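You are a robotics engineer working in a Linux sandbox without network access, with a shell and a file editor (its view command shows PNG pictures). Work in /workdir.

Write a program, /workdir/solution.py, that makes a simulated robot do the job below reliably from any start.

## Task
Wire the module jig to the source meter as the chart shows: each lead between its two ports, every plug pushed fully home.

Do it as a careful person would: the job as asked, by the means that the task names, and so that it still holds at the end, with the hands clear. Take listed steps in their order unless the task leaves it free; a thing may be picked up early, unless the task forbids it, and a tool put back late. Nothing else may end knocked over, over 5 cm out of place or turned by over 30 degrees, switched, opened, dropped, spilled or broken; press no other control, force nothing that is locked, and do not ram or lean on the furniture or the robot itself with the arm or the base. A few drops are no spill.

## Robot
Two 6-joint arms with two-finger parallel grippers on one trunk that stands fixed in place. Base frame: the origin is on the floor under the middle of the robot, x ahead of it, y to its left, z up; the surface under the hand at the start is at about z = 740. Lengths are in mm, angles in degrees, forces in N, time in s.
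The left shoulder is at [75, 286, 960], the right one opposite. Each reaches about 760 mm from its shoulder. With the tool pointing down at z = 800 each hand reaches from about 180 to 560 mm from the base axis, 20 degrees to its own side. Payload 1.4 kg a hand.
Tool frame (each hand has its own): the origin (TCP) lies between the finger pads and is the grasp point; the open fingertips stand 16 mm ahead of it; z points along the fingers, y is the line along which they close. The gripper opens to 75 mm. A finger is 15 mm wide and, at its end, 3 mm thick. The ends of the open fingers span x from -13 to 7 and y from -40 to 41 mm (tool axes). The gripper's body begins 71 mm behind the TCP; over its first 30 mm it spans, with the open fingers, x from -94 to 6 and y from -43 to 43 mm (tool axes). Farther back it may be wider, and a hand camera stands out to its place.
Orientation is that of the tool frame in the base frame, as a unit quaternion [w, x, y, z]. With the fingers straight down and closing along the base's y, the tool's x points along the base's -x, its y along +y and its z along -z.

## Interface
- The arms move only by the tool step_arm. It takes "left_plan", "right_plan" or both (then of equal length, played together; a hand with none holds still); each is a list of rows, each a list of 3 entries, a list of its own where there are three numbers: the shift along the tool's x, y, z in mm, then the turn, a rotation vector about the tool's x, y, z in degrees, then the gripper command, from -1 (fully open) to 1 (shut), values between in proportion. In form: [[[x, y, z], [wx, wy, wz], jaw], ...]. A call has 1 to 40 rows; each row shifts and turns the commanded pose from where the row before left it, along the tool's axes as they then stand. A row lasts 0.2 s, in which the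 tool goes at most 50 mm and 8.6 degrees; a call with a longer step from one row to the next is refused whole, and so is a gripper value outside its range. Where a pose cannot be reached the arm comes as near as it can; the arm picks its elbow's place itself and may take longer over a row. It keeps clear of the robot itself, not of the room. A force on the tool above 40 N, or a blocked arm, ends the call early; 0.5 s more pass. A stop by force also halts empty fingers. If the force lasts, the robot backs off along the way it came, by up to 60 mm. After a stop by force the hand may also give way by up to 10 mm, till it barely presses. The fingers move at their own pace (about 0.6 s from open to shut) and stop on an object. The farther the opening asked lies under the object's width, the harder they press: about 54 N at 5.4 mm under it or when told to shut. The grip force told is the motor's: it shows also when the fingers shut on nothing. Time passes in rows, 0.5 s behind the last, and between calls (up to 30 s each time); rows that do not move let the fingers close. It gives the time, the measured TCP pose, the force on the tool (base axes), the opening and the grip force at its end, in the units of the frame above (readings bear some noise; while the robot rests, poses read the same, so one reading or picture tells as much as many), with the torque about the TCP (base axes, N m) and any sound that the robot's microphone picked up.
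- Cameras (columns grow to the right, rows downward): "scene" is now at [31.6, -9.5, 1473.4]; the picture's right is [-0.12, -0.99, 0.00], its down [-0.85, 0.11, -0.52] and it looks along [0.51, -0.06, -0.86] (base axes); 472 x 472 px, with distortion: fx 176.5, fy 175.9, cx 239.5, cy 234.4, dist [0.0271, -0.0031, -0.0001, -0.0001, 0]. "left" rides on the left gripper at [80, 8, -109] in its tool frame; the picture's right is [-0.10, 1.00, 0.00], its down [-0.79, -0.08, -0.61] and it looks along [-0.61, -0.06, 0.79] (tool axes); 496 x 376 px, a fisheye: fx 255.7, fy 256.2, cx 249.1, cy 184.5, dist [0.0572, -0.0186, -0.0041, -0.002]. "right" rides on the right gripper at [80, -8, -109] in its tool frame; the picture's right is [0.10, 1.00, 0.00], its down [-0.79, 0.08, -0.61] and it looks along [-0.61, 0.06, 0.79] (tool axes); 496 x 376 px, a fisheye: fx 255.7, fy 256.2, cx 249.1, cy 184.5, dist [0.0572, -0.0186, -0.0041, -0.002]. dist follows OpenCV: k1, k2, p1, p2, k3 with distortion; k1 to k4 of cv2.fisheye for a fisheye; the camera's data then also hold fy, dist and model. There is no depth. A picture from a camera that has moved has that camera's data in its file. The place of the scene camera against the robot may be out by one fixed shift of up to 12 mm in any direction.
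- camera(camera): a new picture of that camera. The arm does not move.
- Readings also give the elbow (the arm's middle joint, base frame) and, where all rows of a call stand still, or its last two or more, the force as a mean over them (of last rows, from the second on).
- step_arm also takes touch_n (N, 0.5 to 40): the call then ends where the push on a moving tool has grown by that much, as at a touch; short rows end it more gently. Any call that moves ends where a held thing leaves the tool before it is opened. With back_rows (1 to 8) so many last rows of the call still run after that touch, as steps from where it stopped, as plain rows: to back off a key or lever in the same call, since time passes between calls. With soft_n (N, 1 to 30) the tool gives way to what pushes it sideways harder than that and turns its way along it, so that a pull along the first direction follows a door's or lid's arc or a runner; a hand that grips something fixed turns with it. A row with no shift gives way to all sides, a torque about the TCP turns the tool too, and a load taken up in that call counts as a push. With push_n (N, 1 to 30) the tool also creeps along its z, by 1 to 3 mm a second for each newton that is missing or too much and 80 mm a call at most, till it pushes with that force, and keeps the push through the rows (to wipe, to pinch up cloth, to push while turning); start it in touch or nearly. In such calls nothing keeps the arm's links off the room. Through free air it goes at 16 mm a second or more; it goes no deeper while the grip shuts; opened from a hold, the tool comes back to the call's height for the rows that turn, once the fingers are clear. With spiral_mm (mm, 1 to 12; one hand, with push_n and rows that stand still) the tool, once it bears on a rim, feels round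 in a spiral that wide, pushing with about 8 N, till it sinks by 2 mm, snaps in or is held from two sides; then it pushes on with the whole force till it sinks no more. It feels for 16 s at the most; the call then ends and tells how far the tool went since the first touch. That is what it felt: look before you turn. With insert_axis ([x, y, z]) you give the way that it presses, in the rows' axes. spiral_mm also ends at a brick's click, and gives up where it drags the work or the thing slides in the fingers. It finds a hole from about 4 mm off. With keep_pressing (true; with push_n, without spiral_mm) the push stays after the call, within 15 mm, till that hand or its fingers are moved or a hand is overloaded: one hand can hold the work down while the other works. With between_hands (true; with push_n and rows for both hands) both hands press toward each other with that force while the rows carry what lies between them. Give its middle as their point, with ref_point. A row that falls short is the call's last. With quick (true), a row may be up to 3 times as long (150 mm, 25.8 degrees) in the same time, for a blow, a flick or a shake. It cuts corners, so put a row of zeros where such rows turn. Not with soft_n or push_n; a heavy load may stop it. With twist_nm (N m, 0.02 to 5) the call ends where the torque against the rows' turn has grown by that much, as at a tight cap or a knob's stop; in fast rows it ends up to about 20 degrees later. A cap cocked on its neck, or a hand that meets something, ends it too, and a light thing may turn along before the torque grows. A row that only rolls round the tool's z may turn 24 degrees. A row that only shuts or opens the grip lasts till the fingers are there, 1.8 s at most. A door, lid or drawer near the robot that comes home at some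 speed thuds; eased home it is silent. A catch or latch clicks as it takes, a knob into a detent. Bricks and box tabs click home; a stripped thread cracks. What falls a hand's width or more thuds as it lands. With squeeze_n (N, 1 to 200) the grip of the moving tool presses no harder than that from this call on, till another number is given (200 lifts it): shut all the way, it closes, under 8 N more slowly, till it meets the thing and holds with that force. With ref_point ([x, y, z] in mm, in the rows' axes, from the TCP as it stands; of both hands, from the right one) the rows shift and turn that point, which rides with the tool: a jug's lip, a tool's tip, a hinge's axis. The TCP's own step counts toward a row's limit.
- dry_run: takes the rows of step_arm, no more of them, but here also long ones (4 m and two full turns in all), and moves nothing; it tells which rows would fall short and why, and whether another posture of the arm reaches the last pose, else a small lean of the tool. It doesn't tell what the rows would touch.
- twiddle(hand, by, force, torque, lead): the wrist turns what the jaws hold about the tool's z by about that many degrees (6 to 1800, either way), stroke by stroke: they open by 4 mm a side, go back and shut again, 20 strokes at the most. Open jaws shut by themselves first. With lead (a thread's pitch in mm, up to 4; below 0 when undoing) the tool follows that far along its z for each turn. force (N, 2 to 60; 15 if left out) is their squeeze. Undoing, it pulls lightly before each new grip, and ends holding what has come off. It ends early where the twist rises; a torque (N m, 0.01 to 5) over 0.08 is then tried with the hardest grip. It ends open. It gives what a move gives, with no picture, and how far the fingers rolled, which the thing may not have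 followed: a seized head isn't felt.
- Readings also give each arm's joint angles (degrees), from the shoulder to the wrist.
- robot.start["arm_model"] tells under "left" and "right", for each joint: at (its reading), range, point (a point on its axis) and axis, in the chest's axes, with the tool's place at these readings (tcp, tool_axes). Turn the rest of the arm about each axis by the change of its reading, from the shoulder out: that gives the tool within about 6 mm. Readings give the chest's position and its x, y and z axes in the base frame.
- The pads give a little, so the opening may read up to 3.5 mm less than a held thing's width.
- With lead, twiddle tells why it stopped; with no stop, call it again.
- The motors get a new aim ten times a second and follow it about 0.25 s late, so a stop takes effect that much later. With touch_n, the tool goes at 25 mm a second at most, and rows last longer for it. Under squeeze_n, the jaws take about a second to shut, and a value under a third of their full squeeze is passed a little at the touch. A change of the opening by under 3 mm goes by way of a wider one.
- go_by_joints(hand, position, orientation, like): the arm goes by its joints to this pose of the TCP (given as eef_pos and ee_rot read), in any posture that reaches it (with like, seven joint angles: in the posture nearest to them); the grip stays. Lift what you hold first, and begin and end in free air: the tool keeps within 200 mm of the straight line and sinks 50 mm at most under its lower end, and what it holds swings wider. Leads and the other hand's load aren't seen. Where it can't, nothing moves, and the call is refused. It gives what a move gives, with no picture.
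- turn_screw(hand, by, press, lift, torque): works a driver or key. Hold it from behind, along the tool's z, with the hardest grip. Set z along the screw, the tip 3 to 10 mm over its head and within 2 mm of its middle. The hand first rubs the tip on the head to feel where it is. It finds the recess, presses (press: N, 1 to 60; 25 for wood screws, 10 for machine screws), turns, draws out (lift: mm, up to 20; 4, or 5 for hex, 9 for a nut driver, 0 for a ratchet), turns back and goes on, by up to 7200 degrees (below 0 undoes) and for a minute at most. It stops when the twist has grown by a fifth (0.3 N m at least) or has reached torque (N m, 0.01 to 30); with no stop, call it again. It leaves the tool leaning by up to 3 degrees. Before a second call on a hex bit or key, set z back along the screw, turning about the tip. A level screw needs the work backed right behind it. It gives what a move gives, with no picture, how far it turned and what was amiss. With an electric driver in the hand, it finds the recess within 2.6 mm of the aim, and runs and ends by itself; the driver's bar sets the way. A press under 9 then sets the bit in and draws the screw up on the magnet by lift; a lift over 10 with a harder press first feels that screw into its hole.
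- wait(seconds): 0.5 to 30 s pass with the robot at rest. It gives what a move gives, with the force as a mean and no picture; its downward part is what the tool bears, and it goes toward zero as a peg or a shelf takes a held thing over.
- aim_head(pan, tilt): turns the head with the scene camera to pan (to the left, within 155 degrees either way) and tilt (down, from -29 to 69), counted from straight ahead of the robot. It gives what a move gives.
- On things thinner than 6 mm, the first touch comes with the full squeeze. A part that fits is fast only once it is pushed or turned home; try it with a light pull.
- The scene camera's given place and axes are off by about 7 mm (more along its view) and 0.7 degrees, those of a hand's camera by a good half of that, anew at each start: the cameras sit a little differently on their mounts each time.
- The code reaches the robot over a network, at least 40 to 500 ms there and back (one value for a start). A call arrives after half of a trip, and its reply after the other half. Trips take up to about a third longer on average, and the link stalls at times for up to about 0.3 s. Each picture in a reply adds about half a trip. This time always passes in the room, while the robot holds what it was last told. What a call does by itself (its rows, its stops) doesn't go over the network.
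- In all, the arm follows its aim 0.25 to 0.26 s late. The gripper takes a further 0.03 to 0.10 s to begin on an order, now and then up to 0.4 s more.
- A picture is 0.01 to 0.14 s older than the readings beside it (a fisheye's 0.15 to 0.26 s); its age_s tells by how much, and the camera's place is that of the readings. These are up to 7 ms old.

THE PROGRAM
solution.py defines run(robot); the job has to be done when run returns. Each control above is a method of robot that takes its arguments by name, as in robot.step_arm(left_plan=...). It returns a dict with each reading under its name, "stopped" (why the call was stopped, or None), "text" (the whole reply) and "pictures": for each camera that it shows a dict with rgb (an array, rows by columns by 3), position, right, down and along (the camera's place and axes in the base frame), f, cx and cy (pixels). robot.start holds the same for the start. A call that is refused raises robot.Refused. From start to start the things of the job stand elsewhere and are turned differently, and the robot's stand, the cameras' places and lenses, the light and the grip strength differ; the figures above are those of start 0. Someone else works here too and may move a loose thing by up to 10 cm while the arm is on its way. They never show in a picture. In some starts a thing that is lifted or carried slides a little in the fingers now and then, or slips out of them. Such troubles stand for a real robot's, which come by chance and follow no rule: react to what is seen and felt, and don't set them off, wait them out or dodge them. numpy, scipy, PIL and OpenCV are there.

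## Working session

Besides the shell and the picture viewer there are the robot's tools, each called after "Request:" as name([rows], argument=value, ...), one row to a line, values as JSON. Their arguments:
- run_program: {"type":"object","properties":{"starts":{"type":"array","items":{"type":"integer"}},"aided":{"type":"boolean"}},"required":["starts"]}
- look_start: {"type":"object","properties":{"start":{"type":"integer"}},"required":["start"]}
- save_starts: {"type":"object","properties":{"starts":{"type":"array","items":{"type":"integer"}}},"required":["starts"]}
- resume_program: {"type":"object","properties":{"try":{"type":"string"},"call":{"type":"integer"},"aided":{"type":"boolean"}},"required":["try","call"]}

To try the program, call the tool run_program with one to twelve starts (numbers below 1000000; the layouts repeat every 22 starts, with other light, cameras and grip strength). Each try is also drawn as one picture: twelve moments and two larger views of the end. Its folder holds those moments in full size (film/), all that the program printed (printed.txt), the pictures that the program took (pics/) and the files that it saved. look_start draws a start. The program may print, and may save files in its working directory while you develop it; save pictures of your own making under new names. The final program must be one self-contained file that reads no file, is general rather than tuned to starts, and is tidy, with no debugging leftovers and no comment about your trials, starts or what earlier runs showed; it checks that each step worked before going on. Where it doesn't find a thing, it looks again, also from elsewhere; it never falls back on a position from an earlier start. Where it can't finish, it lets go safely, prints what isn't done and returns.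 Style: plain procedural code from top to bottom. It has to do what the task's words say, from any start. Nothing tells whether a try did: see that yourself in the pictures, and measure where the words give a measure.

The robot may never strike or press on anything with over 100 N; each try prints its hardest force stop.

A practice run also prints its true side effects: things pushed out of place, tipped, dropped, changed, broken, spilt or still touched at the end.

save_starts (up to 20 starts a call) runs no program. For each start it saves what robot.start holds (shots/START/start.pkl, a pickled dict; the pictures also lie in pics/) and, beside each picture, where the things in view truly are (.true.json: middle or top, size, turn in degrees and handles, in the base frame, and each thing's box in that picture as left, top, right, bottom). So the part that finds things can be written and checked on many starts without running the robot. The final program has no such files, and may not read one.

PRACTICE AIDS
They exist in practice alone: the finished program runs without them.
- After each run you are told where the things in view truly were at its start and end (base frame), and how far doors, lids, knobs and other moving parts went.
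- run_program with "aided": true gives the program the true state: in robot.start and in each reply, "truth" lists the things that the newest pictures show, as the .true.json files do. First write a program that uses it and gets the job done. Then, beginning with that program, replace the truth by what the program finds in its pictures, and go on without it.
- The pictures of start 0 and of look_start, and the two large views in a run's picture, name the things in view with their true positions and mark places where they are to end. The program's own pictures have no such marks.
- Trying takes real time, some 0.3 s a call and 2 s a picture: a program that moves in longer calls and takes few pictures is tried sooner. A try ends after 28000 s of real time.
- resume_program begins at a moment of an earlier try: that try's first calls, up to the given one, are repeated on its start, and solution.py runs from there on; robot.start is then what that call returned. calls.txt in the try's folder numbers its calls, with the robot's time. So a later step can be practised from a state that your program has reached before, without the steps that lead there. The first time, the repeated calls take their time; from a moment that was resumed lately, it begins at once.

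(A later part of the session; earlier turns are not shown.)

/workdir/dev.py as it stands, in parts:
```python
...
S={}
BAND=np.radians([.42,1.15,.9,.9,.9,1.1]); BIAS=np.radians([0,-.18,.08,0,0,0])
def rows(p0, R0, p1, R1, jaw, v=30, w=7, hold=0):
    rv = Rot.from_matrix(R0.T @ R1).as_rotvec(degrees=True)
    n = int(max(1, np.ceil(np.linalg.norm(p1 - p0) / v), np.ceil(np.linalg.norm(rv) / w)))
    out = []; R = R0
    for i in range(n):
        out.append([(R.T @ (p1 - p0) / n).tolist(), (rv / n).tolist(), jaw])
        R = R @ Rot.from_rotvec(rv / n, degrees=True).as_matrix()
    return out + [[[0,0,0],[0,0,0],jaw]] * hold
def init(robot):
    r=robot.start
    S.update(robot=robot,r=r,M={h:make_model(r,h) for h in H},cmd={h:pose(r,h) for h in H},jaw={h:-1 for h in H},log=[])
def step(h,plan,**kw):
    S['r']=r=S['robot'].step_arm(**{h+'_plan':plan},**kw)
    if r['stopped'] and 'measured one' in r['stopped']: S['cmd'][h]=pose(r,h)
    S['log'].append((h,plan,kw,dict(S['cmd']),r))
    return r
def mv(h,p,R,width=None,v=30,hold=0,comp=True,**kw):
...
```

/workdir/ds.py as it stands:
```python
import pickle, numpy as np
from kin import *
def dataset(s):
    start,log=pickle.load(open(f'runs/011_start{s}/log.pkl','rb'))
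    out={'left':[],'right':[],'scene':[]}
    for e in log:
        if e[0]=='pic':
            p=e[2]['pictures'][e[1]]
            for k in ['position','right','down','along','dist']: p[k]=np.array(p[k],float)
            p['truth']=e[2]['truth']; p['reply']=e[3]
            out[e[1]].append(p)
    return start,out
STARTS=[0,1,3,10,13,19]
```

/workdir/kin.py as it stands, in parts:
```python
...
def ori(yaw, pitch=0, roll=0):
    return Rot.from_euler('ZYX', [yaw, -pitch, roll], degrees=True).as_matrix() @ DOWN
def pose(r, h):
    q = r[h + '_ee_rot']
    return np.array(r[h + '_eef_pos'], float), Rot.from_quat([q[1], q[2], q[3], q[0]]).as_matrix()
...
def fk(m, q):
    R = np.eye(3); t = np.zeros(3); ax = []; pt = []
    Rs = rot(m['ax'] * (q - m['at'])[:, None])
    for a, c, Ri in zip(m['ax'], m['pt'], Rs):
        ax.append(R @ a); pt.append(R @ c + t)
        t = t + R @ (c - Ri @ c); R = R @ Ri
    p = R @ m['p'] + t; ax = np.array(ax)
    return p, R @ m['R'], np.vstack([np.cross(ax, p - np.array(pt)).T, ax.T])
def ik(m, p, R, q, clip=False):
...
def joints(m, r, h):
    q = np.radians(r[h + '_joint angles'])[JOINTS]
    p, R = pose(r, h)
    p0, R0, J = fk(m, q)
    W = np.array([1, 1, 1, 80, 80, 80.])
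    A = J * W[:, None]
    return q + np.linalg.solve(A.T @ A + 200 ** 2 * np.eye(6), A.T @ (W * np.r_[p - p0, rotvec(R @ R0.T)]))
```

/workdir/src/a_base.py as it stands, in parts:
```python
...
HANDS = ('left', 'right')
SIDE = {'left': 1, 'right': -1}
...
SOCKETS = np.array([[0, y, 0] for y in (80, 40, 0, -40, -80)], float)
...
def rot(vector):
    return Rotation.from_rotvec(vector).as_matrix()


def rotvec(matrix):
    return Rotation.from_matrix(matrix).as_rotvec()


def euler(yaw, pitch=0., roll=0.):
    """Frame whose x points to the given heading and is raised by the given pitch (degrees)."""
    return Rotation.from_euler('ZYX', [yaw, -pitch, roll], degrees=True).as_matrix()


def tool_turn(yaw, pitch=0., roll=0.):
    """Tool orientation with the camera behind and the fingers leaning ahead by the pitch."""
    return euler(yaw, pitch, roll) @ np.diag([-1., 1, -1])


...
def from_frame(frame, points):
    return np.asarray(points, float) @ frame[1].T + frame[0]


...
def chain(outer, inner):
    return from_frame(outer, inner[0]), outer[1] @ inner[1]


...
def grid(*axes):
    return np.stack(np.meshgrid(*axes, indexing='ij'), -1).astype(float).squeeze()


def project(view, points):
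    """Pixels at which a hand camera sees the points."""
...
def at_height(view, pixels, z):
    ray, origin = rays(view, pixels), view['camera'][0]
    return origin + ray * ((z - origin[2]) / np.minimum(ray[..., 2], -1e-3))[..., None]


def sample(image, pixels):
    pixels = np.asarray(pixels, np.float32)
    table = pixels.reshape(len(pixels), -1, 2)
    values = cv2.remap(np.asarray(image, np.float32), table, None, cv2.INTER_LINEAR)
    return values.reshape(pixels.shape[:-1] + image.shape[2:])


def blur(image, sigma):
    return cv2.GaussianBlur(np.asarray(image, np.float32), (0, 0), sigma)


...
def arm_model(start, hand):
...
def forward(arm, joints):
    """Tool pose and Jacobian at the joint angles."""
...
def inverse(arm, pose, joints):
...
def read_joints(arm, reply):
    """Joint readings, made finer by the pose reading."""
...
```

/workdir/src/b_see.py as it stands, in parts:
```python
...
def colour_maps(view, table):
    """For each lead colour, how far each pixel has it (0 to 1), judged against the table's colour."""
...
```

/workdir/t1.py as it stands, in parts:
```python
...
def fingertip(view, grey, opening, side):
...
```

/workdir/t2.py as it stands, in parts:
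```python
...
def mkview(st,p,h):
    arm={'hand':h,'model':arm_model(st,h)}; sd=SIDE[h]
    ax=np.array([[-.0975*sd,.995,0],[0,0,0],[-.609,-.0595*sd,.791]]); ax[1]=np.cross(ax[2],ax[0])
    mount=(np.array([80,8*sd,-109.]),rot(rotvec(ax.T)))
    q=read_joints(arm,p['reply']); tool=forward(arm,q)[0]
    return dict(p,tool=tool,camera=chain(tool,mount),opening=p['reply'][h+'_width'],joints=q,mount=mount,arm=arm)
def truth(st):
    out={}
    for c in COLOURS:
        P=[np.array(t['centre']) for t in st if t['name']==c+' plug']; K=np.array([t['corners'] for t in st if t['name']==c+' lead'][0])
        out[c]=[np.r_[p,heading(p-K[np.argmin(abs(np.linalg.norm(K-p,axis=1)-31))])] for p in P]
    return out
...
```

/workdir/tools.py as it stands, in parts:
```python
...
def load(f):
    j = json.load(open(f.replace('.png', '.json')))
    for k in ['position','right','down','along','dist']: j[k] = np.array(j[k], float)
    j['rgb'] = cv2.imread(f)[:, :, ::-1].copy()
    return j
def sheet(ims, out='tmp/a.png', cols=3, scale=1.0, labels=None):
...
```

View /workdir/tmp/a.png

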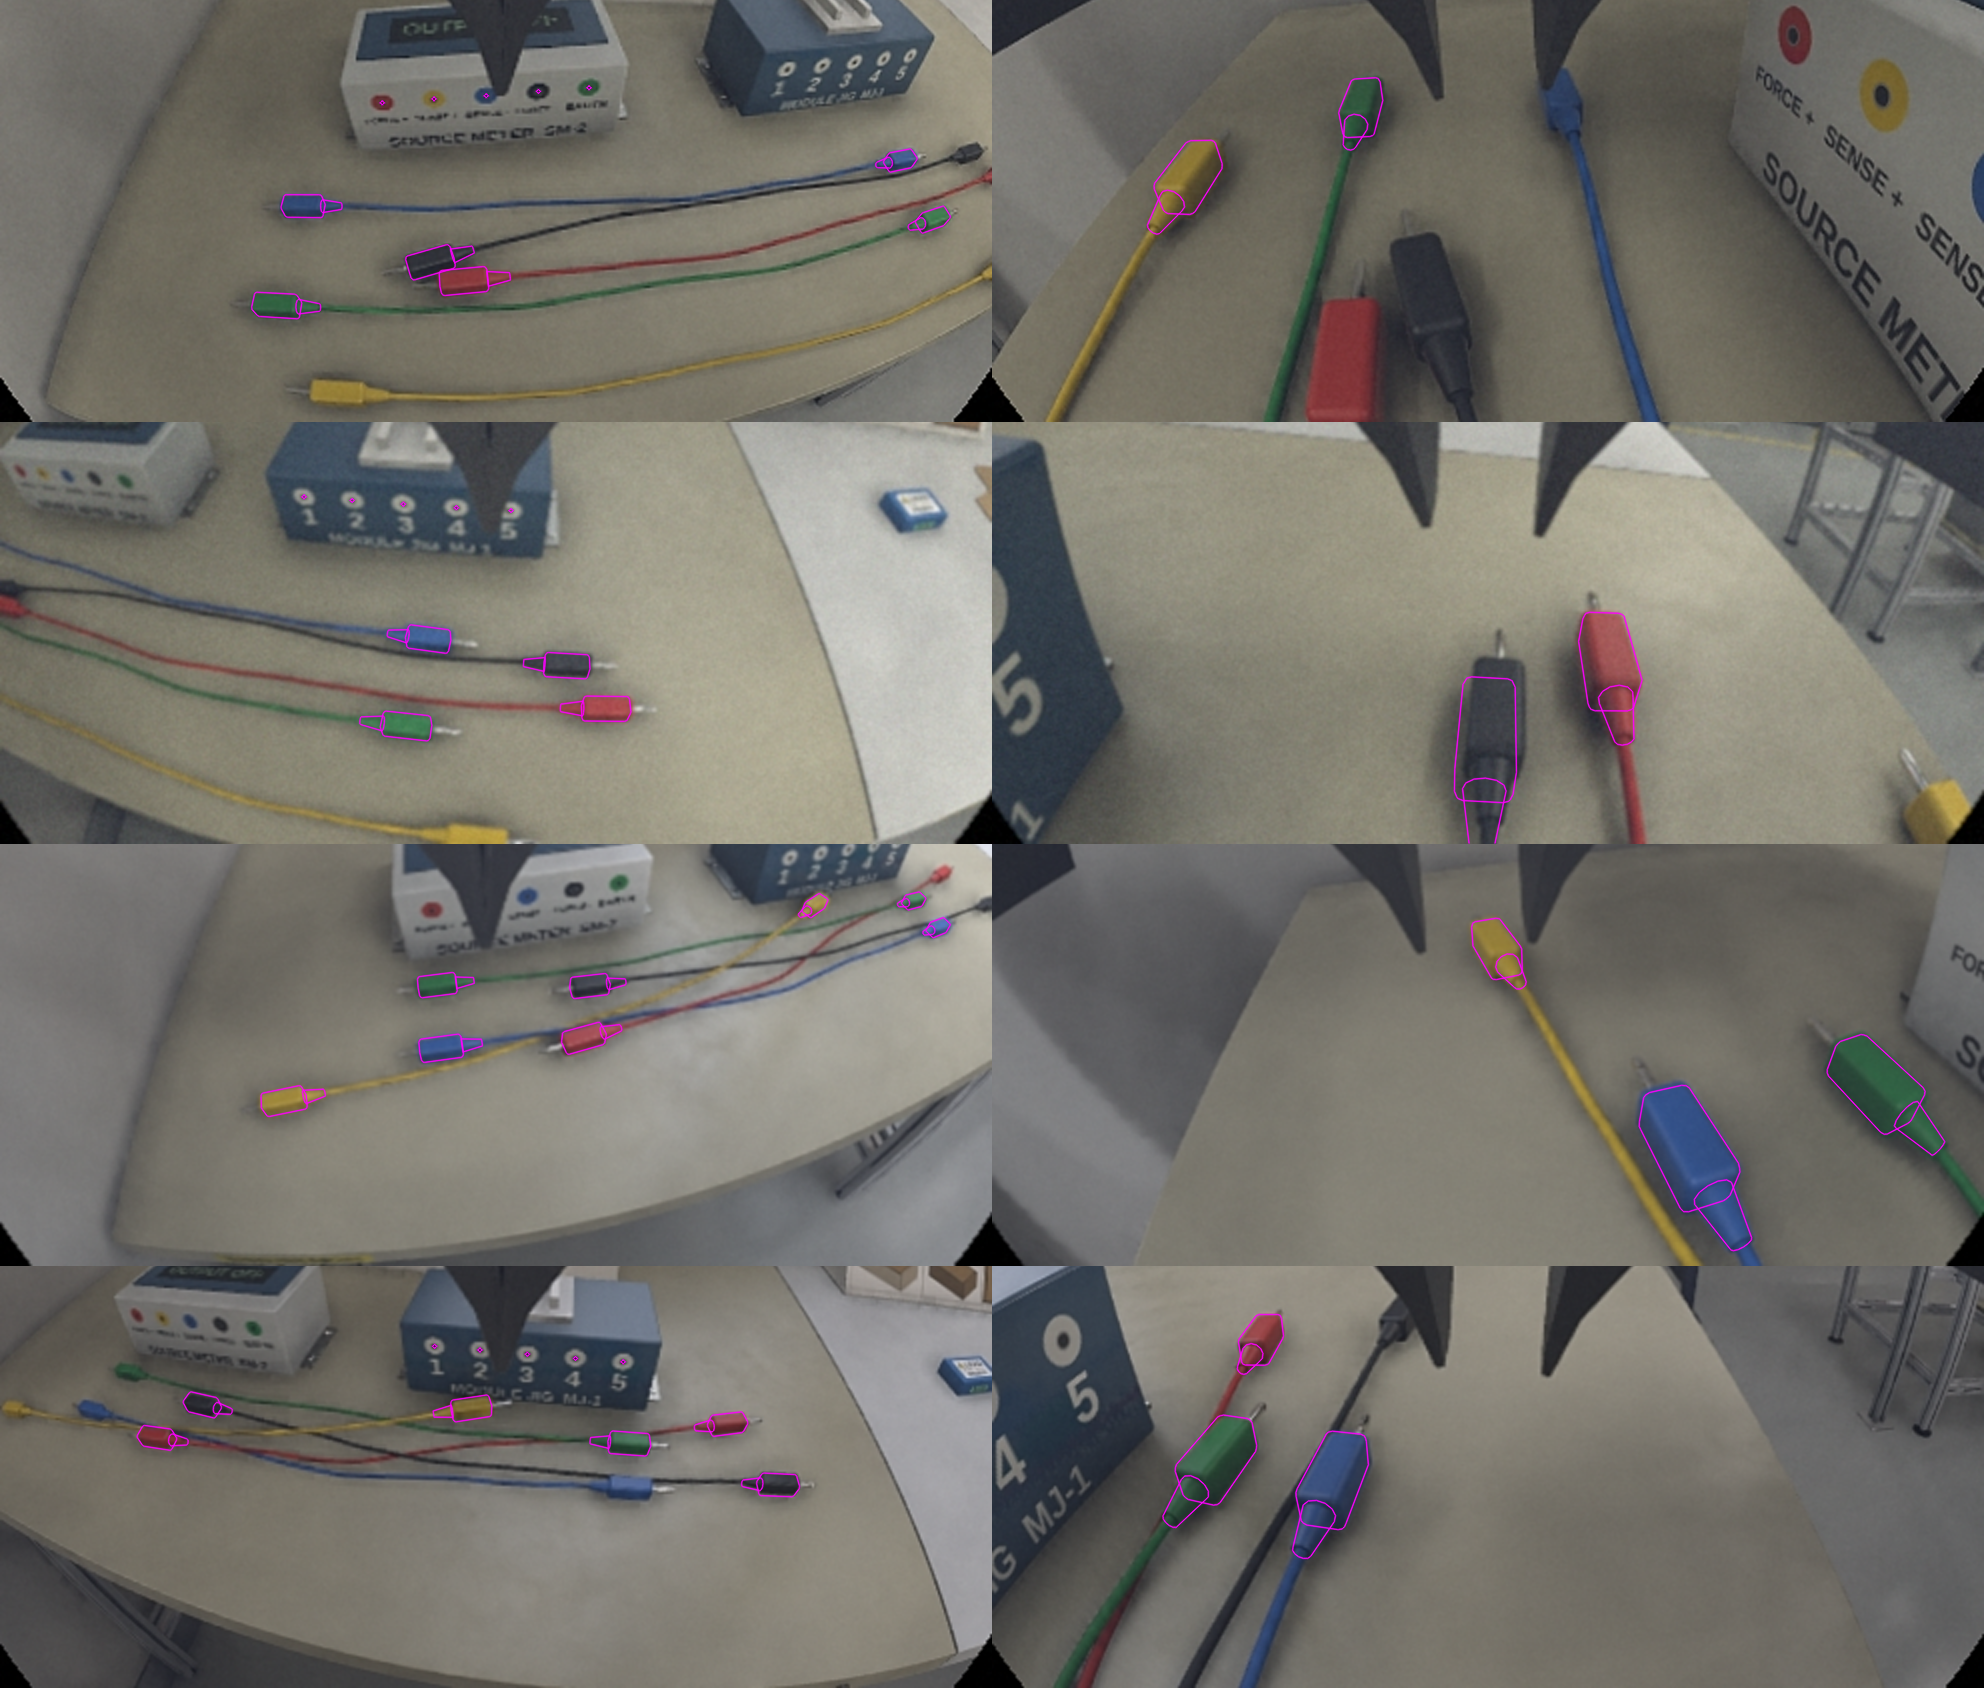

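```bash
cd /workdir && cat > t3.py <<'E'
import sys; sys.path.insert(0,'src')
from b_see import *
import pickle
np.set_printoptions(precision=1,suppress=True,linewidth=200)
OBS=pickle.load(open('tmp/obs.pkl','rb'))
TIP={(0,'left'):[-2.56,1.1,1.39],(0,'right'):[-3.05,2.29,3.68],(1,'left'):[2.34,2.11,-.64],(3,'left'):[-4.1,0,-3.26],(3,'right'):[-6.5,-3.76,-4.29],(10,'left'):[-.15,-1.9,-10.1],(10,'right'):[-3.3,-.8,.76],(13,'left'):[2.55,.48,-4.5],(13,'right'):[-7.26,-1.33,1.9],(19,'left'):[-1.84,-2.86,1.42]}
def sag(arm,q):
    t,J=forward(arm,q); c=-t[1][:,2]*110
    return (J[:3]+np.cross(J[3:].T,c).T)[2]/np.array([1,300,300,100,100,100])
def cam(v,x):
    q=v['joints']; t=forward(v['arm'],q+np.radians(x[:6]+np.r_[0,x[16:20],0]*v['sag']))[0]
    m=(v['mount'][0]+x[6:9],rot(np.radians(x[9:12]))@v['mount'][1])
    return dict(v,camera=chain(t,m),tool=t,f=v['f']*(1+x[12]/100),fy=v['fy']*(1+x[12]/100)),m
for mode in (0,1):
  for key,obs in OBS.items():
    for o in obs: o['view']['sag']=sag(o['view']['arm'],o['view']['joints'])
    def res(x,det=False):
        out=[]; box=(np.array([530+x[13],SIDE[key[1]]*170+x[14],796+x[20]]),euler(x[15]))
        for o in obs:
            v,m=cam(o['view'],x); r=[np.zeros((0,2))]
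            if o['row'] is not None: r.append(project(v,from_frame(box,SOCKETS))-o['row'])
            for t,u,s in o['plugs']:
                if s>.6: r.append(project(v,t[None,:3])-u)
            out.append(np.vstack(r))
        if det: return out
        tips=np.array([[1.5,38.5,16],[1.5,-38.5,16]]); v0=obs[0]['view']
        tp=(project(dict(v,camera=m),tips)-project(dict(v0,camera=(v0['mount'][0]+TIP[key],v0['mount'][1])),tips)).ravel()*[3,1,3,1] if key in TIP else []
        return np.r_[np.vstack(out).ravel(),tp,x[:6]/4,x[6:9]/5,x[9:12]/1,x[12]/1.5,x[16:20]/(3 if mode else .001),x[20]/5]
    r=least_squares(res,np.zeros(21),loss='soft_l1'); x=r.x; D=res(x,True)
    print(key,'q',x[:6],'mt',x[6:9],x[9:12],'f',x[12:13],'box',x[13:16],x[20:],'sag',x[16:20] if mode else '','med',np.median(np.linalg.norm(np.vstack(D),axis=1)).round(2))
    if mode and key[0] in (0,13): print('   ',' '.join(str(np.median(d,0)) if len(d) else '-' for d in D))
E
time python t3.py
```

```text
(0, 'left') q [-1.4  2.  -1.5  2.3 -0.7 -0.8] mt [-5.6  4.  -2. ] [0.7 1.8 1.4] f [-0.7] box [  9.1 -66.   -0.2] [2.] sag  med 2.04
(0, 'right') q [0.  0.5 0.1 0.3 1.5 3.3] mt [-5.5 -0.2  0.7] [-1.1  1.4 -0.2] f [-1.] box [  6.4 -67.8   0.6] [-0.9] sag  med 1.72
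(1, 'left') q [ 0.1  1.  -0.4  0.7  1.2  1.9] mt [0.3 3.1 0.5] [0.4 0.6 0.2] f [-1.9] box [-38.6  34.3   0.3] [-1.] sag  med 0.8
(1, 'right') q [-1.8 -2.3  1.9  1.1  1.   1.2] mt [-1.1 10.4  2.8] [ 1.2  2.1 -0.3] f [1.7] box [-38.5  29.9   2.9] [-16.6] sag  med 3.69
(3, 'left') q [ 0.2  1.2 -0.7  0.6  1.6 -0.3] mt [-4.   1.4 -4.1] [0.6 0.4 0.4] f [-1.3] box [-39.3 -15.9  -0.1] [-0.7] sag  med 1.07
(3, 'right') q [ 0.3  0.4  0.5 -0.7  1.9 -1.8] mt [-7.  -5.1 -5.4] [-0.7  0.6 -0.2] f [-1.6] box [-40.6 -21.1  -0.2] [0.3] sag  med 1.19
(10, 'left') q [-1.   2.3 -1.2  2.1  0.2  1.7] mt [ -8.7   1.7 -13.8] [0.7 3.5 1.4] f [-0.3] box [-31.7 -68.5  -2.4] [-8.9] sag  med 1.47
(10, 'right') q [-0.6  0.5  0.3 -0.1 -0.2  1.9] mt [-4.9 -2.2 -1.3] [-0.8  1.1  0.3] f [-1.4] box [-39.7 -68.2  -0.3] [-0.3] sag  med 0.94
(13, 'left') q [-0.4 -0.7  1.8 -3.3 -1.1 -2. ] mt [ 3.7  0.6 -4.2] [ 0.1 -0.7 -0.6] f [-2.6] box [-39.   36.3   0.4] [-2.3] sag  med 1.4
(13, 'right') q [-0.1  0.7 -0.   0.4  0.9  1.2] mt [-7.6 -2.6  2.2] [-0.6  0.  -0.2] f [-1.3] box [-39.4  31.9   0.5] [-1.] sag  med 0.75
(19, 'left') q [ 0.1  0.3  0.3  0.1  1.3 -1.5] mt [-0.2 -2.9 -1.9] [-0.4  0.7  1.2] f [-0.3] box [ 10.3 -15.4  -0. ] [-1.5] sag  med 1.46
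(19, 'right') q [ 0.1 -0.1  1.1 -3.5 -1.8 -2.1] mt [-4.3 -3.9 -3.1] [-1.  -0.9  0.2] f [-2.8] box [ 10.1 -20.3  -0.2] [-1.2] sag  med 1.08
(0, 'left') q [-1.2  4.6 -3.1  3.5 -1.  -1.3] mt [-5.8  2.4  2. ] [0.4 0.9 0.5] f [-1.6] box [  7.6 -65.6  -0.4] [0.1] sag [ 1.8 -0.3 -1.5  1. ] med 1.98
    [ 0.3 -0.3] [-0.5 -0.6] [-0.   0.1] - [-1.4 -0.1] [ 4.2 -0.3] [ 4.1 -0.7] [-1.9  0.8] [ 2.8 -0.4] [-2.2 -1.7] [-0.1 -0.8] [-4.4 -4.5] [3. 1.] [1.2 3.4]
(0, 'right') q [-0.   0.2  1.   1.3  0.8  2.7] mt [-7.8  1.1  0.4] [-0.7  2.4  0.4] f [-0.5] box [  7.1 -67.1   0.5] [-1.8] sag [-0.2  2.3 -2.5 -3.9] med 2.03
    [ 0.2 -0.6] [-0.4  0.7] [-0.4 -0.1] - [ 2.1 -0.3] [0.3 0.1] [-1.8 -0.9] [0.6 0.8] [-1.   1.7] [ 0.9 -0.8] [ 0.7 14. ] [ 1.  -5.3] [-1.7 -1.3] [-1.  -0.2]
(1, 'left') q [ 0.1  1.8 -0.9  0.7  1.3  1.8] mt [0.6 2.8 1.9] [0.4 0.1 0. ] f [-2.4] box [-38.7  34.7   0.4] [-0.7] sag [ 0.6 -0.7  0.2  1.6] med 0.88
(1, 'right') q [-1.8  8.9 -5.3 -1.8  0.2  1.1] mt [-11.3   5.4  -8.1] [ 0.3 -0.4 -0.2] f [-1.8] box [-42.5  29.7   1.8] [-14.] sag [ 6.3 -9.9  1.7 -3.6] med 2.89
(3, 'left') q [ 0.4  2.2 -1.1  0.9  1.6 -0.6] mt [-4.5  0.6 -2.9] [ 0.4  0.2 -0.1] f [-1.3] box [-40.  -15.6  -0.2] [-0.8] sag [ 0.9 -0.  -0.8  1.9] med 0.95
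(3, 'right') q [ 0.7  1.1  0.3 -0.4  2.6 -1.8] mt [-7.6 -4.7 -3. ] [-0.6  0.3  0.4] f [-1.9] box [-41.3 -21.4  -0. ] [0.7] sag [ 0.8 -0.2 -0.7  5.1] med 0.96
(10, 'left') q [-0.8  5.2 -2.9  2.9  0.1  1.4] mt [ -5.5   0.3 -10.8] [0.6 1.8 0.7] f [-1.1] box [-36.2 -66.   -1.8] [-6.9] sag [ 2.4 -1.3 -0.9  3.2] med 1.16
(10, 'right') q [-0.5 -0.1  0.5 -0.1 -0.   2. ] mt [-5.3 -2.2 -1.4] [-0.9  1.3  0.2] f [-1.3] box [-39.4 -68.4  -0.4] [-0.5] sag [-0.6  0.1  0.1  0.9] med 0.87
(13, 'left') q [-0.1 -3.8  3.3 -3.6 -0.5 -1.6] mt [ 1.1 -0.5 -3.5] [-0.2  0.3 -0.3] f [-2.2] box [-38.8  36.1   0.2] [-2.5] sag [-2.1  0.8 -0.1  2.6] med 1.06
    [ 1.  -0.2] [-0.2  0.2] [0.2 0.3] - [-1.8 -0.1] [-0.8  0.1] [ 0.4 -0. ] [1.2 0. ] [ 1.1 -1. ] [ 0.1 -0.5] [1.2 1.4] [-1.7 -0.1] [-1.3 -0.7] [ 0.6 -2.8]
(13, 'right') q [-0.   0.5  0.1  0.9  0.9  1. ] mt [-8.7 -2.3  2. ] [-0.5  0.5  0. ] f [-1.] box [-38.9  32.    0.5] [-1.5] sag [-0.2  0.8 -0.9 -0.5] med 0.81
    [-0.1 -0.2] [0.2 0. ] [-0.5  0.2] - [ 1.4 -0.1] [ 0.1 -0.2] [-0.8 -0.4] [-0.1  0.4] [-1.8 -0.4] [ 2.6 -0.8] [ 0.3 -1.1] [1.3 2.5] [0. 0.] [1.6 0.5]
(19, 'left') q [ 0.3  1.4 -0.3  0.5  1.4 -2.1] mt [-0.6 -4.5 -0.5] [-0.6  0.3  0.1] f [-0.5] box [ 10.2 -15.3   0.1] [-0.8] sag [ 0.9 -0.  -0.8  3. ] med 1.35
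(19, 'right') q [ 0.2 -4.7  3.3 -3.1 -1.4 -2. ] mt [-1.2 -2.1  1.3] [-0.7  0.   0.1] f [-1.8] box [  9.5 -19.8  -0.4] [-0.1] sag [-2.4  1.6 -0.4  0.3] med 0.76
real	0m27.623s
user	0m27.638s
sys	0m0.054s
```

```bash
cd /workdir && python - <<'E'
import re
s=open('t3.py').read()
s=s.replace("np.r_[0,x[16:20],0]*v['sag']","x[21:27]*v['sgn']").replace("for mode in (0,1):","for mode in (0,):")
s=s.replace("    def res(x","    for o,o0 in zip(obs,[None]+obs):\n        dq=np.degrees(o['view']['joints']-(o0['view']['joints'] if o0 else inverse(o['view']['arm'],(np.array([270,SIDE[key[1]]*290,990]),tool_turn(0,10)),o['view']['joints'])))\n        o['view']['sgn']=np.clip((o0['view']['sgn'] if o0 else 0)+dq/.3,-1,1)\n    def res(x")
s=s.replace("x[20]/5]","x[20]/5,x[21:27]/1]").replace("np.zeros(21)","np.zeros(27)").replace("'sag',x[16:20] if mode else ''","'play',(x[21:27]*100).round()").replace("if mode and key","if key")
s=s.replace("if o['row'] is not None:","if o['row'] is not None and abs(np.linalg.norm(np.diff(at_height(o['view'],o['row'][[0,4]],796),axis=0))-160)<25 and key not in [(1,'right'),(10,'left')]:")
open('t3b.py','w').write(s)
E
python t3b.py
cat > t4.py <<'E'
exec(open('t1.py').read().split('ims=[]')[0])
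E=[]
for s in range(20):
    st=pickle.load(open(f'shots/{s}/start.pkl','rb'))
    for h in HANDS:
        p=st['pictures'][h]; sd=SIDE[h]
        ax=np.array([[-.0975*sd,.995,0],[0,0,0],[-.609,-.0595*sd,.791]]); ax[1]=np.cross(ax[2],ax[0]); 
        mount=(np.array([80,8*sd,-109.]),rot(rotvec(ax.T))); v=dict(p,camera=mount)
        g=blur(p['rgb'].max(2),.5); obs=np.array([fingertip(v,g,75,k) for k in (1,-1)]); pts=[[1.5,38.5,16],[1.5,-38.5,16]]
        r=least_squares(lambda x:(project(dict(v,camera=(mount[0]+x,mount[1])),pts)-obs).ravel(),np.zeros(3))
        if abs(r.fun).max()<2: E.append(np.r_[r.x*[1,sd,1],r.fun[1]])
E=np.array(E); print(len(E),np.median(E,0),1.48*np.median(abs(E-np.median(E,0)),0))
E
python t4.py
```

```text
(0, 'left') q [-1.6  2.2 -1.5  2.  -0.9 -1.2] mt [-4.8  3.7 -4.3] [0.7 2.  1.3] f [-0.3] box [-6.6  4.1 -7.4] [ 0.  -0.3 -0.1 -0.   0.1  0.  -0.2] play [-32.  -7.  -3.   6.   1. -21.] med 2.03
    [-0.4 -0.8] [-0.3  0.4] [-1.6 -1.4] - [-0.  -0.3] [5.3 0.2] [0.1 1.3] [0.2 0.8] [-0.2 -2. ] [ 1.7 -1. ] [-0.5 -0.2] [-2.4 -1.1] [ 2.4 -0.2] [0.2 4.6]
(0, 'right') q [-0.3  0.6  0.2  0.1  1.   2.8] mt [-4.9  0.1  3. ] [-0.9  0.8 -0.3] f [-1.8] box [ 10.3 -69.3  -0.2] [-0.6 -0.2 -0.1 -0.  -0.  -0.1 -0.1] play [-22.  -6.  -3.  -0.  -5.  -6.] med 0.77
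    [-0.2 -0.2] [-0.2  0.6] [ 0.5 -0.3] - [-0.1 -0.1] [-1.  -0.4] [-0.2  0.1] [0.7 0.3] [ 0.2 -0.4] [-0.  -0.3] [ 0.4 -0.3] [ 2.1 -1.2] [-1.1 -0.2] [0.2 0.3]
(1, 'left') q [-0.2  0.8 -0.   0.3  1.1  1.8] mt [-1.1  4.   0.3] [0.6 1.  0.5] f [-2.] box [-40.1  34.6   0.3] [-0.3 -0.3 -0.   0.   0.1 -0.1 -0.1] play [-28.  -1.   2.   7.  -9. -13.] med 0.59
(1, 'right') q [-2.3  0.5 -1.4  3.4  0.6  0.4] mt [1.7 4.5 4.6] [-0.3  0.9 -0.3] f [-0.3] box [ 23.6 -17.2  40.9] [ 0.  -0.5 -0.2  0.   0.  -0.   0.2] play [-54. -15.   4.   3.  -3.  23.] med 1.62
(3, 'left') q [ 0.   1.2 -0.7  0.4  1.4 -0.9] mt [-3.9  1.2 -5. ] [0.6 0.6 0.1] f [-1.1] box [-38.9 -15.3  -0.1] [-0.5 -0.2 -0.1 -0.  -0.   0.  -0. ] play [-19.  -9.  -1.  -0.   0.  -0.] med 0.65
(3, 'right') q [-0.1  0.8  0.  -0.4  1.5 -2.3] mt [-5.5 -4.9 -6.7] [-0.7  0.4  0. ] f [-1.] box [-39.9 -20.5  -0.3] [-0.1 -0.2 -0.  -0.  -0.1 -0.   0. ] play [-19.  -2.  -2.  -8.  -2.   2.] med 0.76
(10, 'left') q [-1.3  2.4 -1.   1.4 -0.1  0.6] mt [ -9.6   1.3 -12.5] [1.  3.5 0.8] f [-1.7] box [-0.5 -5.6  3.2] [ 0.  -0.5 -0.3 -0.2 -0.  -0.1 -0.3] play [-48. -25. -21.  -3.  -9. -33.] med 1.98
(10, 'right') q [-0.7  0.4  0.4 -0.2 -0.4  1.8] mt [-5.3 -1.7 -0.9] [-0.6  1.2  0.2] f [-1.5] box [-38.9 -68.9  -0.2] [-1.1 -0.1 -0.  -0.  -0.1 -0.  -0. ] play [-10.  -4.  -1.  -7.  -3.  -2.] med 0.8
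(13, 'left') q [-0.5 -0.7  1.9 -3.4 -1.1 -2.4] mt [ 3.3  0.2 -3.1] [ 0.2 -0.9 -0.8] f [-2.9] box [-39.4  36.2   0.1] [-2.2 -0.1 -0.  -0.1 -0.  -0.1  0.2] play [-11.  -1.  -7.  -4.  -7.  22.] med 1.0
    [0.3 0.1] [-0.3  0.1] [0.  0.4] - [-0.7  0.4] [-0.7 -0. ] [ 0.1 -1. ] [ 0.7 -0.4] [1.7 0.2] [0.6 0.4] [0.9 0. ] [-0.7 -0.3] [-1.3  0.4] [ 1.6 -4.7]
(13, 'right') q [-0.3  0.8 -0.2  0.5  0.8  0.8] mt [-7.3 -2.7  1.4] [-0.7  0.2  0. ] f [-1.2] box [-40.3  31.1   0.3] [-0.2 -0.2  0.  -0.  -0.  -0.1 -0.2] play [-17.   1.  -1.  -4.  -7. -17.] med 0.52
    [-0.2  0.1] [ 0.3 -0. ] [ 0.2 -0.1] - [-0.2 -0.1] [-0.1  0.1] [-0.3 -0.3] [-0.2  0.2] [-0.5 -1.1] [ 1.3 -0.2] [ 0.1 -1.1] [1.  3.6] [-0.1 -0.4] [1.6 0.4]
(19, 'left') q [ 0.   0.6  0.1  0.   1.3 -2.6] mt [-0.8 -3.3 -3.1] [-0.   1.   0.4] f [-0.3] box [ 11.3 -13.6   0.6] [-1.  -0.3 -0.1  0.   0.  -0.  -0.2] play [-27.  -7.   1.   3.  -3. -16.] med 0.98
(19, 'right') q [ 0.   0.2  1.1 -3.6 -1.8 -2.2] mt [-5.1 -4.1 -3.2] [-1.  -1.   0.2] f [-3.1] box [ 11.1 -20.2   0.1] [-2.1 -0.  -0.1 -0.1 -0.1 -0.   0.2] play [-4. -6. -8. -9. -2. 17.] med 0.9
34 [-2.86  0.9  -1.1  -0.  ] [4.39 2.58 4.44 0.4 ]
```

```bash
cd /workdir && sed -i 's/^FINGER = .*/FINGER = [(16, 5, -5, 3), (-10, 6, -24, 7), (-50, 7, -76, 24), (-71, 7, -94, 24)]/; s/^FINGERTIP = .*/FINGERTIP = np.array([0., 0, 16])/' src/a_base.py
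python - <<'E'
import sys; sys.path.insert(0,'src')
from a_base import *
import pickle
np.set_printoptions(precision=2,suppress=True,linewidth=220)
for s in [0,1,10,19]:
    st,log=pickle.load(open(f'runs/011_start{s}/log.pkl','rb'))
    for h in HANDS:
        arm={'hand':h,'model':arm_model(st,h)}; q0=read_joints(arm,st); L=[];D=[]
        for e in log:
            if e[0]==h:
                q=read_joints(arm,e[4]); L.append(np.degrees(inverse(arm,e[3][h],q)-q)); D.append(np.degrees(q-q0)); q0=q
        L=np.array(L);D=np.array(D)
        print(s,h,' '.join('j%d %+.2f(%.2f) %+.2f(%.2f)|'%(j+1,np.median(L[D[:,j]>2,j]),L[D[:,j]>2,j].std(),np.median(L[D[:,j]<-2,j]),L[D[:,j]<-2,j].std()) for j in range(6)))
print(np.degrees(arm['model']['range']))
E
```

```text
0 left j1 +0.35(0.14) -0.23(0.20)| j2 +0.93(0.18) -0.66(0.39)| j3 +0.73(0.79) -1.26(0.12)| j4 +0.92(0.57) -0.97(0.33)| j5 +0.57(0.58) -0.53(0.49)| j6 +0.83(0.15) -0.74(1.05)|
0 right j1 +0.31(0.13) -0.45(0.14)| j2 +0.82(0.24) -1.21(0.34)| j3 +0.57(0.59) -1.07(0.27)| j4 +0.88(0.69) -0.92(0.36)| j5 +0.67(0.14) -0.93(0.45)| j6 +0.33(0.13) -0.72(1.08)|
1 left j1 +0.23(0.08) -0.27(0.14)| j2 +0.72(0.19) -0.91(0.32)| j3 +0.74(0.64) -1.07(0.15)| j4 +0.77(0.60) -0.89(0.27)| j5 +0.62(0.17) -0.72(0.45)| j6 +0.56(0.15) -0.75(1.13)|
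1 right j1 +0.33(0.11) -0.50(0.25)| j2 +0.98(0.17) -1.14(0.16)| j3 +0.76(0.48) -0.96(0.13)| j4 +0.80(0.50) -1.00(0.33)| j5 +0.63(0.09) -0.56(0.46)| j6 +0.53(0.19) -0.61(1.17)|
10 left j1 +0.36(0.09) -0.42(0.27)| j2 +0.90(0.16) -1.27(0.46)| j3 +0.96(0.71) -0.90(0.15)| j4 +0.74(0.56) -0.63(0.37)| j5 +0.62(0.52) -0.84(0.42)| j6 +0.42(0.11) -0.72(1.28)|
10 right j1 +0.25(0.09) -0.34(0.14)| j2 +0.92(0.21) -0.91(0.39)| j3 +0.52(0.77) -0.94(0.18)| j4 +0.69(0.67) -0.97(0.30)| j5 +0.62(0.14) -0.72(0.59)| j6 +0.69(0.15) -0.74(1.09)|
19 left j1 +0.25(0.15) -0.36(0.30)| j2 +0.62(0.30) -0.91(0.18)| j3 +0.78(0.54) -0.69(0.37)| j4 +0.66(0.77) -1.05(0.26)| j5 +0.82(0.23) -0.67(0.53)| j6 +0.58(0.18) -0.87(1.15)|
19 right j1 +0.15(0.16) -0.28(0.19)| j2 +1.04(0.18) -1.13(0.46)| j3 +0.46(0.67) -1.38(0.41)| j4 +1.08(0.45) -0.60(0.46)| j5 +0.55(0.15) -0.61(0.54)| j6 +0.61(0.67) -0.51(0.70)|
[[-148.  -88.    2.  -88.    2. -118.]
 [ 173.  118.  175.   88.  178.  118.]]
```

```bash
cd /workdir && cat > solution.py <<'E'
import sys; sys.path.insert(0,'/workdir')
from dev import *
def path(h,qs,hold=0):
    m=S['M'][h]; plan=[]
    for q in qs:
        P=fk(m,q)[:2]; plan+=rows(*S['cmd'][h],*P,S['jaw'][h],v=48,w=8.4); S['cmd'][h]=P
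    return plan+[[[0,0,0],[0,0,0],S['jaw'][h]]]*hold
def run(robot):
    init(robot); rng=np.random.default_rng(0)
    mv('right',[270,-300,990],ori(0,10))
    h='left'; m=S['M'][h]; c=np.array([450,170,840.]); R=ori(0,30)
    mv(h,c,R,14)
    B=np.radians([.4,1.05,.95,.9,.75,.75])
    alt=np.array([1,1,1,1,1,1.])
    for name in ['slow','d1','d2','d3','d4']:
        E=[];Q=[]
        for t in range(10):
            p=c+rng.uniform(-1,1,3)*(8 if t%2==0 else 3); q0=joints(m,S['r'],h); q=ik(m,p,R,q0)
            sg=np.sign(q-q0)
            if name=='slow': qs=[q0+BIAS+BAND*sg*.8]+[q0+(q-q0)*a+BIAS+BAND*sg*(.8+.2*a) for a in np.linspace(.2,1,5)]
            if name=='d1': qs=[q+BIAS+sg*B*a*(-1)**i for i,a in enumerate(np.linspace(2,.6,12))]+[q+BIAS]
            if name=='d2': qs=[q+BIAS+sg*B*a*(-1)**i for i,a in enumerate(np.linspace(1.5,.7,8)) for _ in (0,1)]+[q+BIAS]
            if name=='d3': qs=[q+BIAS+sg*B*a*(-1)**i for i,a in enumerate(np.linspace(1.8,.8,24))]+[q+BIAS]
            if name=='d4': qs=[q+BIAS+alt*B*a*(-1)**i for i,a in enumerate(np.linspace(1.8,.8,12))]+[q+BIAS]
            t0=S['r']['time']; pl=path(h,qs); r=step(h,pl); E.append(pose(r,h)[0]-p); Q.append(np.degrees(joints(m,r,h)-q))
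            if r['stopped']: print(r['stopped'])
        E=np.array(E);Q=np.array(Q)*10
        print(name,len(pl),round(r['time']-t0,1),'mean',E.mean(0),'std',E.std(0),'q*10',Q.mean(0),Q.std(0))
E
```

```text
(no output)
```

Request:
run_program(starts=[0,19], aided=true)

```text
start 0: the program ran to its end; ended at 198 s after 52 calls; force stops 0; side effects: none; picture: runs/012_start0/film.png
truly, at the start (base frame, mm): red lead middle [473.0, -157.0, 743.0]; red plug middle [498.0, 102.0, 747.0], turned -99.0 degrees; red plug middle [447.0, -416.0, 747.0], turned 83.0 degrees; yellow lead middle [356.0, 18.0, 743.0]; yellow plug middle [359.0, 273.0, 747.0], turned -89.0 degrees; yellow plug middle [332.0, -235.0, 747.0], turned 120.0 degrees; blue lead middle [471.0, -37.0, 743.0]; blue plug middle [504.0, 221.0, 747.0], turned -118.0 degrees; blue plug middle [441.0, -295.0, 747.0], turned 83.0 degrees; black lead middle [342.0, -78.0, 743.0]; black plug middle [324.0, 175.0, 747.0], turned -108.0 degrees; black plug middle [353.0, -328.0, 747.0], turned 44.0 degrees; green lead middle [507.0, 55.0, 743.0]; green plug middle [518.0, 315.0, 747.0], turned -84.0 degrees; green plug middle [496.0, -205.0, 747.0], turned 88.0 degrees
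truly, at the end (base frame, mm): red lead middle [473.0, -157.0, 743.0]; red plug middle [498.0, 102.0, 747.0], turned -99.0 degrees; red plug middle [447.0, -416.0, 747.0], turned 83.0 degrees; yellow lead middle [356.0, 18.0, 743.0]; yellow plug middle [359.0, 273.0, 747.0], turned -89.0 degrees; yellow plug middle [332.0, -235.0, 747.0], turned 120.0 degrees; blue lead middle [471.0, -37.0, 743.0]; blue plug middle [504.0, 221.0, 747.0], turned -118.0 degrees; blue plug middle [441.0, -295.0, 747.0], turned 83.0 degrees; black lead middle [342.0, -78.0, 743.0]; black plug middle [324.0, 175.0, 747.0], turned -108.0 degrees; black plug middle [353.0, -328.0, 747.0], turned 44.0 degrees; green lead middle [507.0, 55.0, 743.0]; green plug middle [518.0, 315.0, 747.0], turned -84.0 degrees; green plug middle [496.0, -205.0, 747.0], turned 88.0 degrees; wiring chart middle [826.0, 19.0, 873.0], turned -101.0 degrees
right [ 270. -300.  990.] err [-2.9  1.2  2.4] [ 0.1 -0.4 -1. ] F [1.8, 0.4, 0.7] 75.0 0.1 None
left [450. 170. 840.] err [-3.4  4.4 -2.1] [0.9 1.3 0.2] F [0.4, -0.5, 1.6] 14.0 0.1 None
slow 6 2.0 mean [-1.1  0.4 -0.7] std [0.7 1.1 0.8] q*10 [ 0.6 -0.   1.3  0.5  1.4 -0.7] [1.3 1.8 2.7 3.2 2.7 3.1]
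d1 13 3.4 mean [-1.   0.3  0.2] std [0.9 1.2 2.4] q*10 [ 0.4 -1.5  1.4  0.9  0.5 -0.5] [1.8 4.6 2.  1.7 0.7 2.2]
d2 17 4.1 mean [-1.6  0.7 -0.4] std [1.1 0.7 1.2] q*10 [ 0.1 -1.2  2.3  1.2  0.3 -0.3] [0.7 1.2 2.4 1.5 0.9 0.4]
d3 25 5.7 mean [-1.   0.9 -1. ] std [0.6 1.2 2.7] q*10 [-0.6  0.8  0.7  1.4  0.4 -0.5] [1.4 4.6 2.1 1.8 0.8 1.5]
d4 18 4.4 mean [-0.4  1.4 -0.1] std [0.6 0.7 1.5] q*10 [-1.   0.3 -1.   3.3  1.3 -0.8] [0.9 3.  1.6 1.6 0.8 0.6]

start 19: the program ran to its end; ended at 193 s after 52 calls; force stops 0; side effects: none; picture: runs/012_start19/film.png
truly, at the start (base frame, mm): red lead middle [470.0, -118.0, 743.0]; red plug middle [425.0, 137.0, 747.0], turned 101.0 degrees; red plug middle [525.0, -372.0, 747.0], turned 116.0 degrees; yellow lead middle [451.0, 105.0, 744.0]; yellow plug middle [406.0, 361.0, 747.0], turned -75.0 degrees; yellow plug middle [520.0, -145.0, 747.0], turned -69.0 degrees; blue lead middle [440.0, -18.0, 743.0]; blue plug middle [437.0, 241.0, 747.0], turned 88.0 degrees; blue plug middle [448.0, -278.0, 747.0], turned 62.0 degrees; black lead middle [464.0, -143.0, 743.0]; black plug middle [475.0, 116.0, 747.0], turned -48.0 degrees; black plug middle [458.0, -403.0, 747.0], turned 45.0 degrees; green lead middle [498.0, -20.0, 743.0]; green plug middle [501.0, 240.0, 747.0], turned -91.0 degrees; green plug middle [494.0, -280.0, 747.0], turned -98.0 degrees
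truly, at the end (base frame, mm): red lead middle [470.0, -118.0, 743.0]; red plug middle [425.0, 137.0, 747.0], turned 101.0 degrees; red plug middle [525.0, -372.0, 747.0], turned 116.0 degrees; yellow lead middle [451.0, 105.0, 744.0]; yellow plug middle [406.0, 361.0, 747.0], turned -75.0 degrees; yellow plug middle [520.0, -145.0, 747.0], turned -69.0 degrees; blue lead middle [440.0, -18.0, 743.0]; blue plug middle [437.0, 241.0, 747.0], turned 88.0 degrees; blue plug middle [448.0, -278.0, 747.0], turned 62.0 degrees; black lead middle [464.0, -143.0, 743.0]; black plug middle [475.0, 116.0, 747.0], turned -48.0 degrees; black plug middle [458.0, -403.0, 747.0], turned 45.0 degrees; green lead middle [498.0, -20.0, 743.0]; green plug middle [501.0, 240.0, 747.0], turned -91.0 degrees; green plug middle [494.0, -280.0, 747.0], turned -98.0 degrees
right [ 270. -300.  990.] err [-4.   1.8  1.1] [1.1 0.2 1.7] F [2.6, -0.1, 1.1] 75.1 0.0 None
left [450. 170. 840.] err [-12.8   3.5  -6.6] [ 0.8  2.7 -0.2] F [0.3, -0.6, 0.0] 14.2 0.0 None
slow 6 1.8 mean [-1.9  0.2 -0.8] std [0.6 1.1 0.7] q*10 [ 0.  -1.   2.9  0.4 -1.5 -0. ] [1.2 1.4 2.1 2.6 2.4 4.4]
d1 13 3.2 mean [-1.3  0.7 -0.3] std [1.  1.  2.2] q*10 [-0.3 -1.4  2.5  0.2 -0.4 -0.5] [1.6 4.3 2.  2.1 1.5 1.7]
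d2 17 4.0 mean [-1.6  0.7 -0.7] std [0.8 0.5 0.6] q*10 [-0.2 -0.8  2.5  0.6 -0.7 -0.9] [0.8 0.8 2.  1.2 1.1 0.6]
d3 25 5.6 mean [-1.7  1.2 -0.3] std [0.8 0.9 3.2] q*10 [-0.7 -2.1  3.5  0.3 -0.2 -1.1] [1.5 5.4 2.1 2.2 1.4 1.2]
d4 18 4.2 mean [-2.4  1.7 -0.2] std [0.8 0.8 1.5] q*10 [-0.3 -3.2  4.8  0.8  1.2 -1.8] [0.9 2.4 2.5 2.1 0.5 1. ]
```

```bash
cd /workdir && sed -i 's/^DEAD_BAND = np.radians(\[.*\]) /DEAD_BAND = np.radians([.38, 1.1, .9, .85, .72, .75]) /; s/^DROOP = .*/DROOP = np.radians([0, -.14, -.12, 0, 0, 0])/' src/a_base.py && cat > t5.py <<'E'
from t2 import *
ims=[]
for s in STARTS:
    st,d=dataset(s); T=truth(d['scene'][0]['truth'])
    for h in HANDS:
        v=mkview(st,d[h][1],h); table=np.median(sample(v['rgb'],project(v,grid(np.arange(320,470,5),SIDE[h]*np.arange(50,330,5),[740]))).reshape(-1,3),0)
        t=max(T['black'],key=lambda t:t[1]*SIDE[h]); best=None
        for k in range(8,14):
            v=mkview(st,d[h][k],h); u=project(v,t[:3]); dd=np.linalg.norm(u-[248,130])+np.linalg.norm(v['camera'][0]-t[:3])
            if 50<u[0]<440 and 50<u[1]<200 and (best is None or dd<best[0]): best=dd,v,u.astype(int)
        if best is None: continue
        _,v,u=best; c=lambda a:a[u[1]-50:u[1]+50,u[0]-40:u[0]+40][::-1,::-1]
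        L=np.log(blur(v['rgb'],.6)+4)-np.log(table+4)
        b=L[...,:2].mean(-1)-L[...,2]
        f=lambda a:np.clip(a*255,0,255).astype(np.uint8)
        ims+=[c(v['rgb']),cv2.applyColorMap(f(c(-L[...,:2].mean(-1)/1.4)),cv2.COLORMAP_JET)[...,::-1],f(c(.2-b*2.5)),f(c(colour_maps(v,table)['black']))]
sheet(ims,cols=8,scale=2)
E
python t5.py
```

```text
(no output)
```

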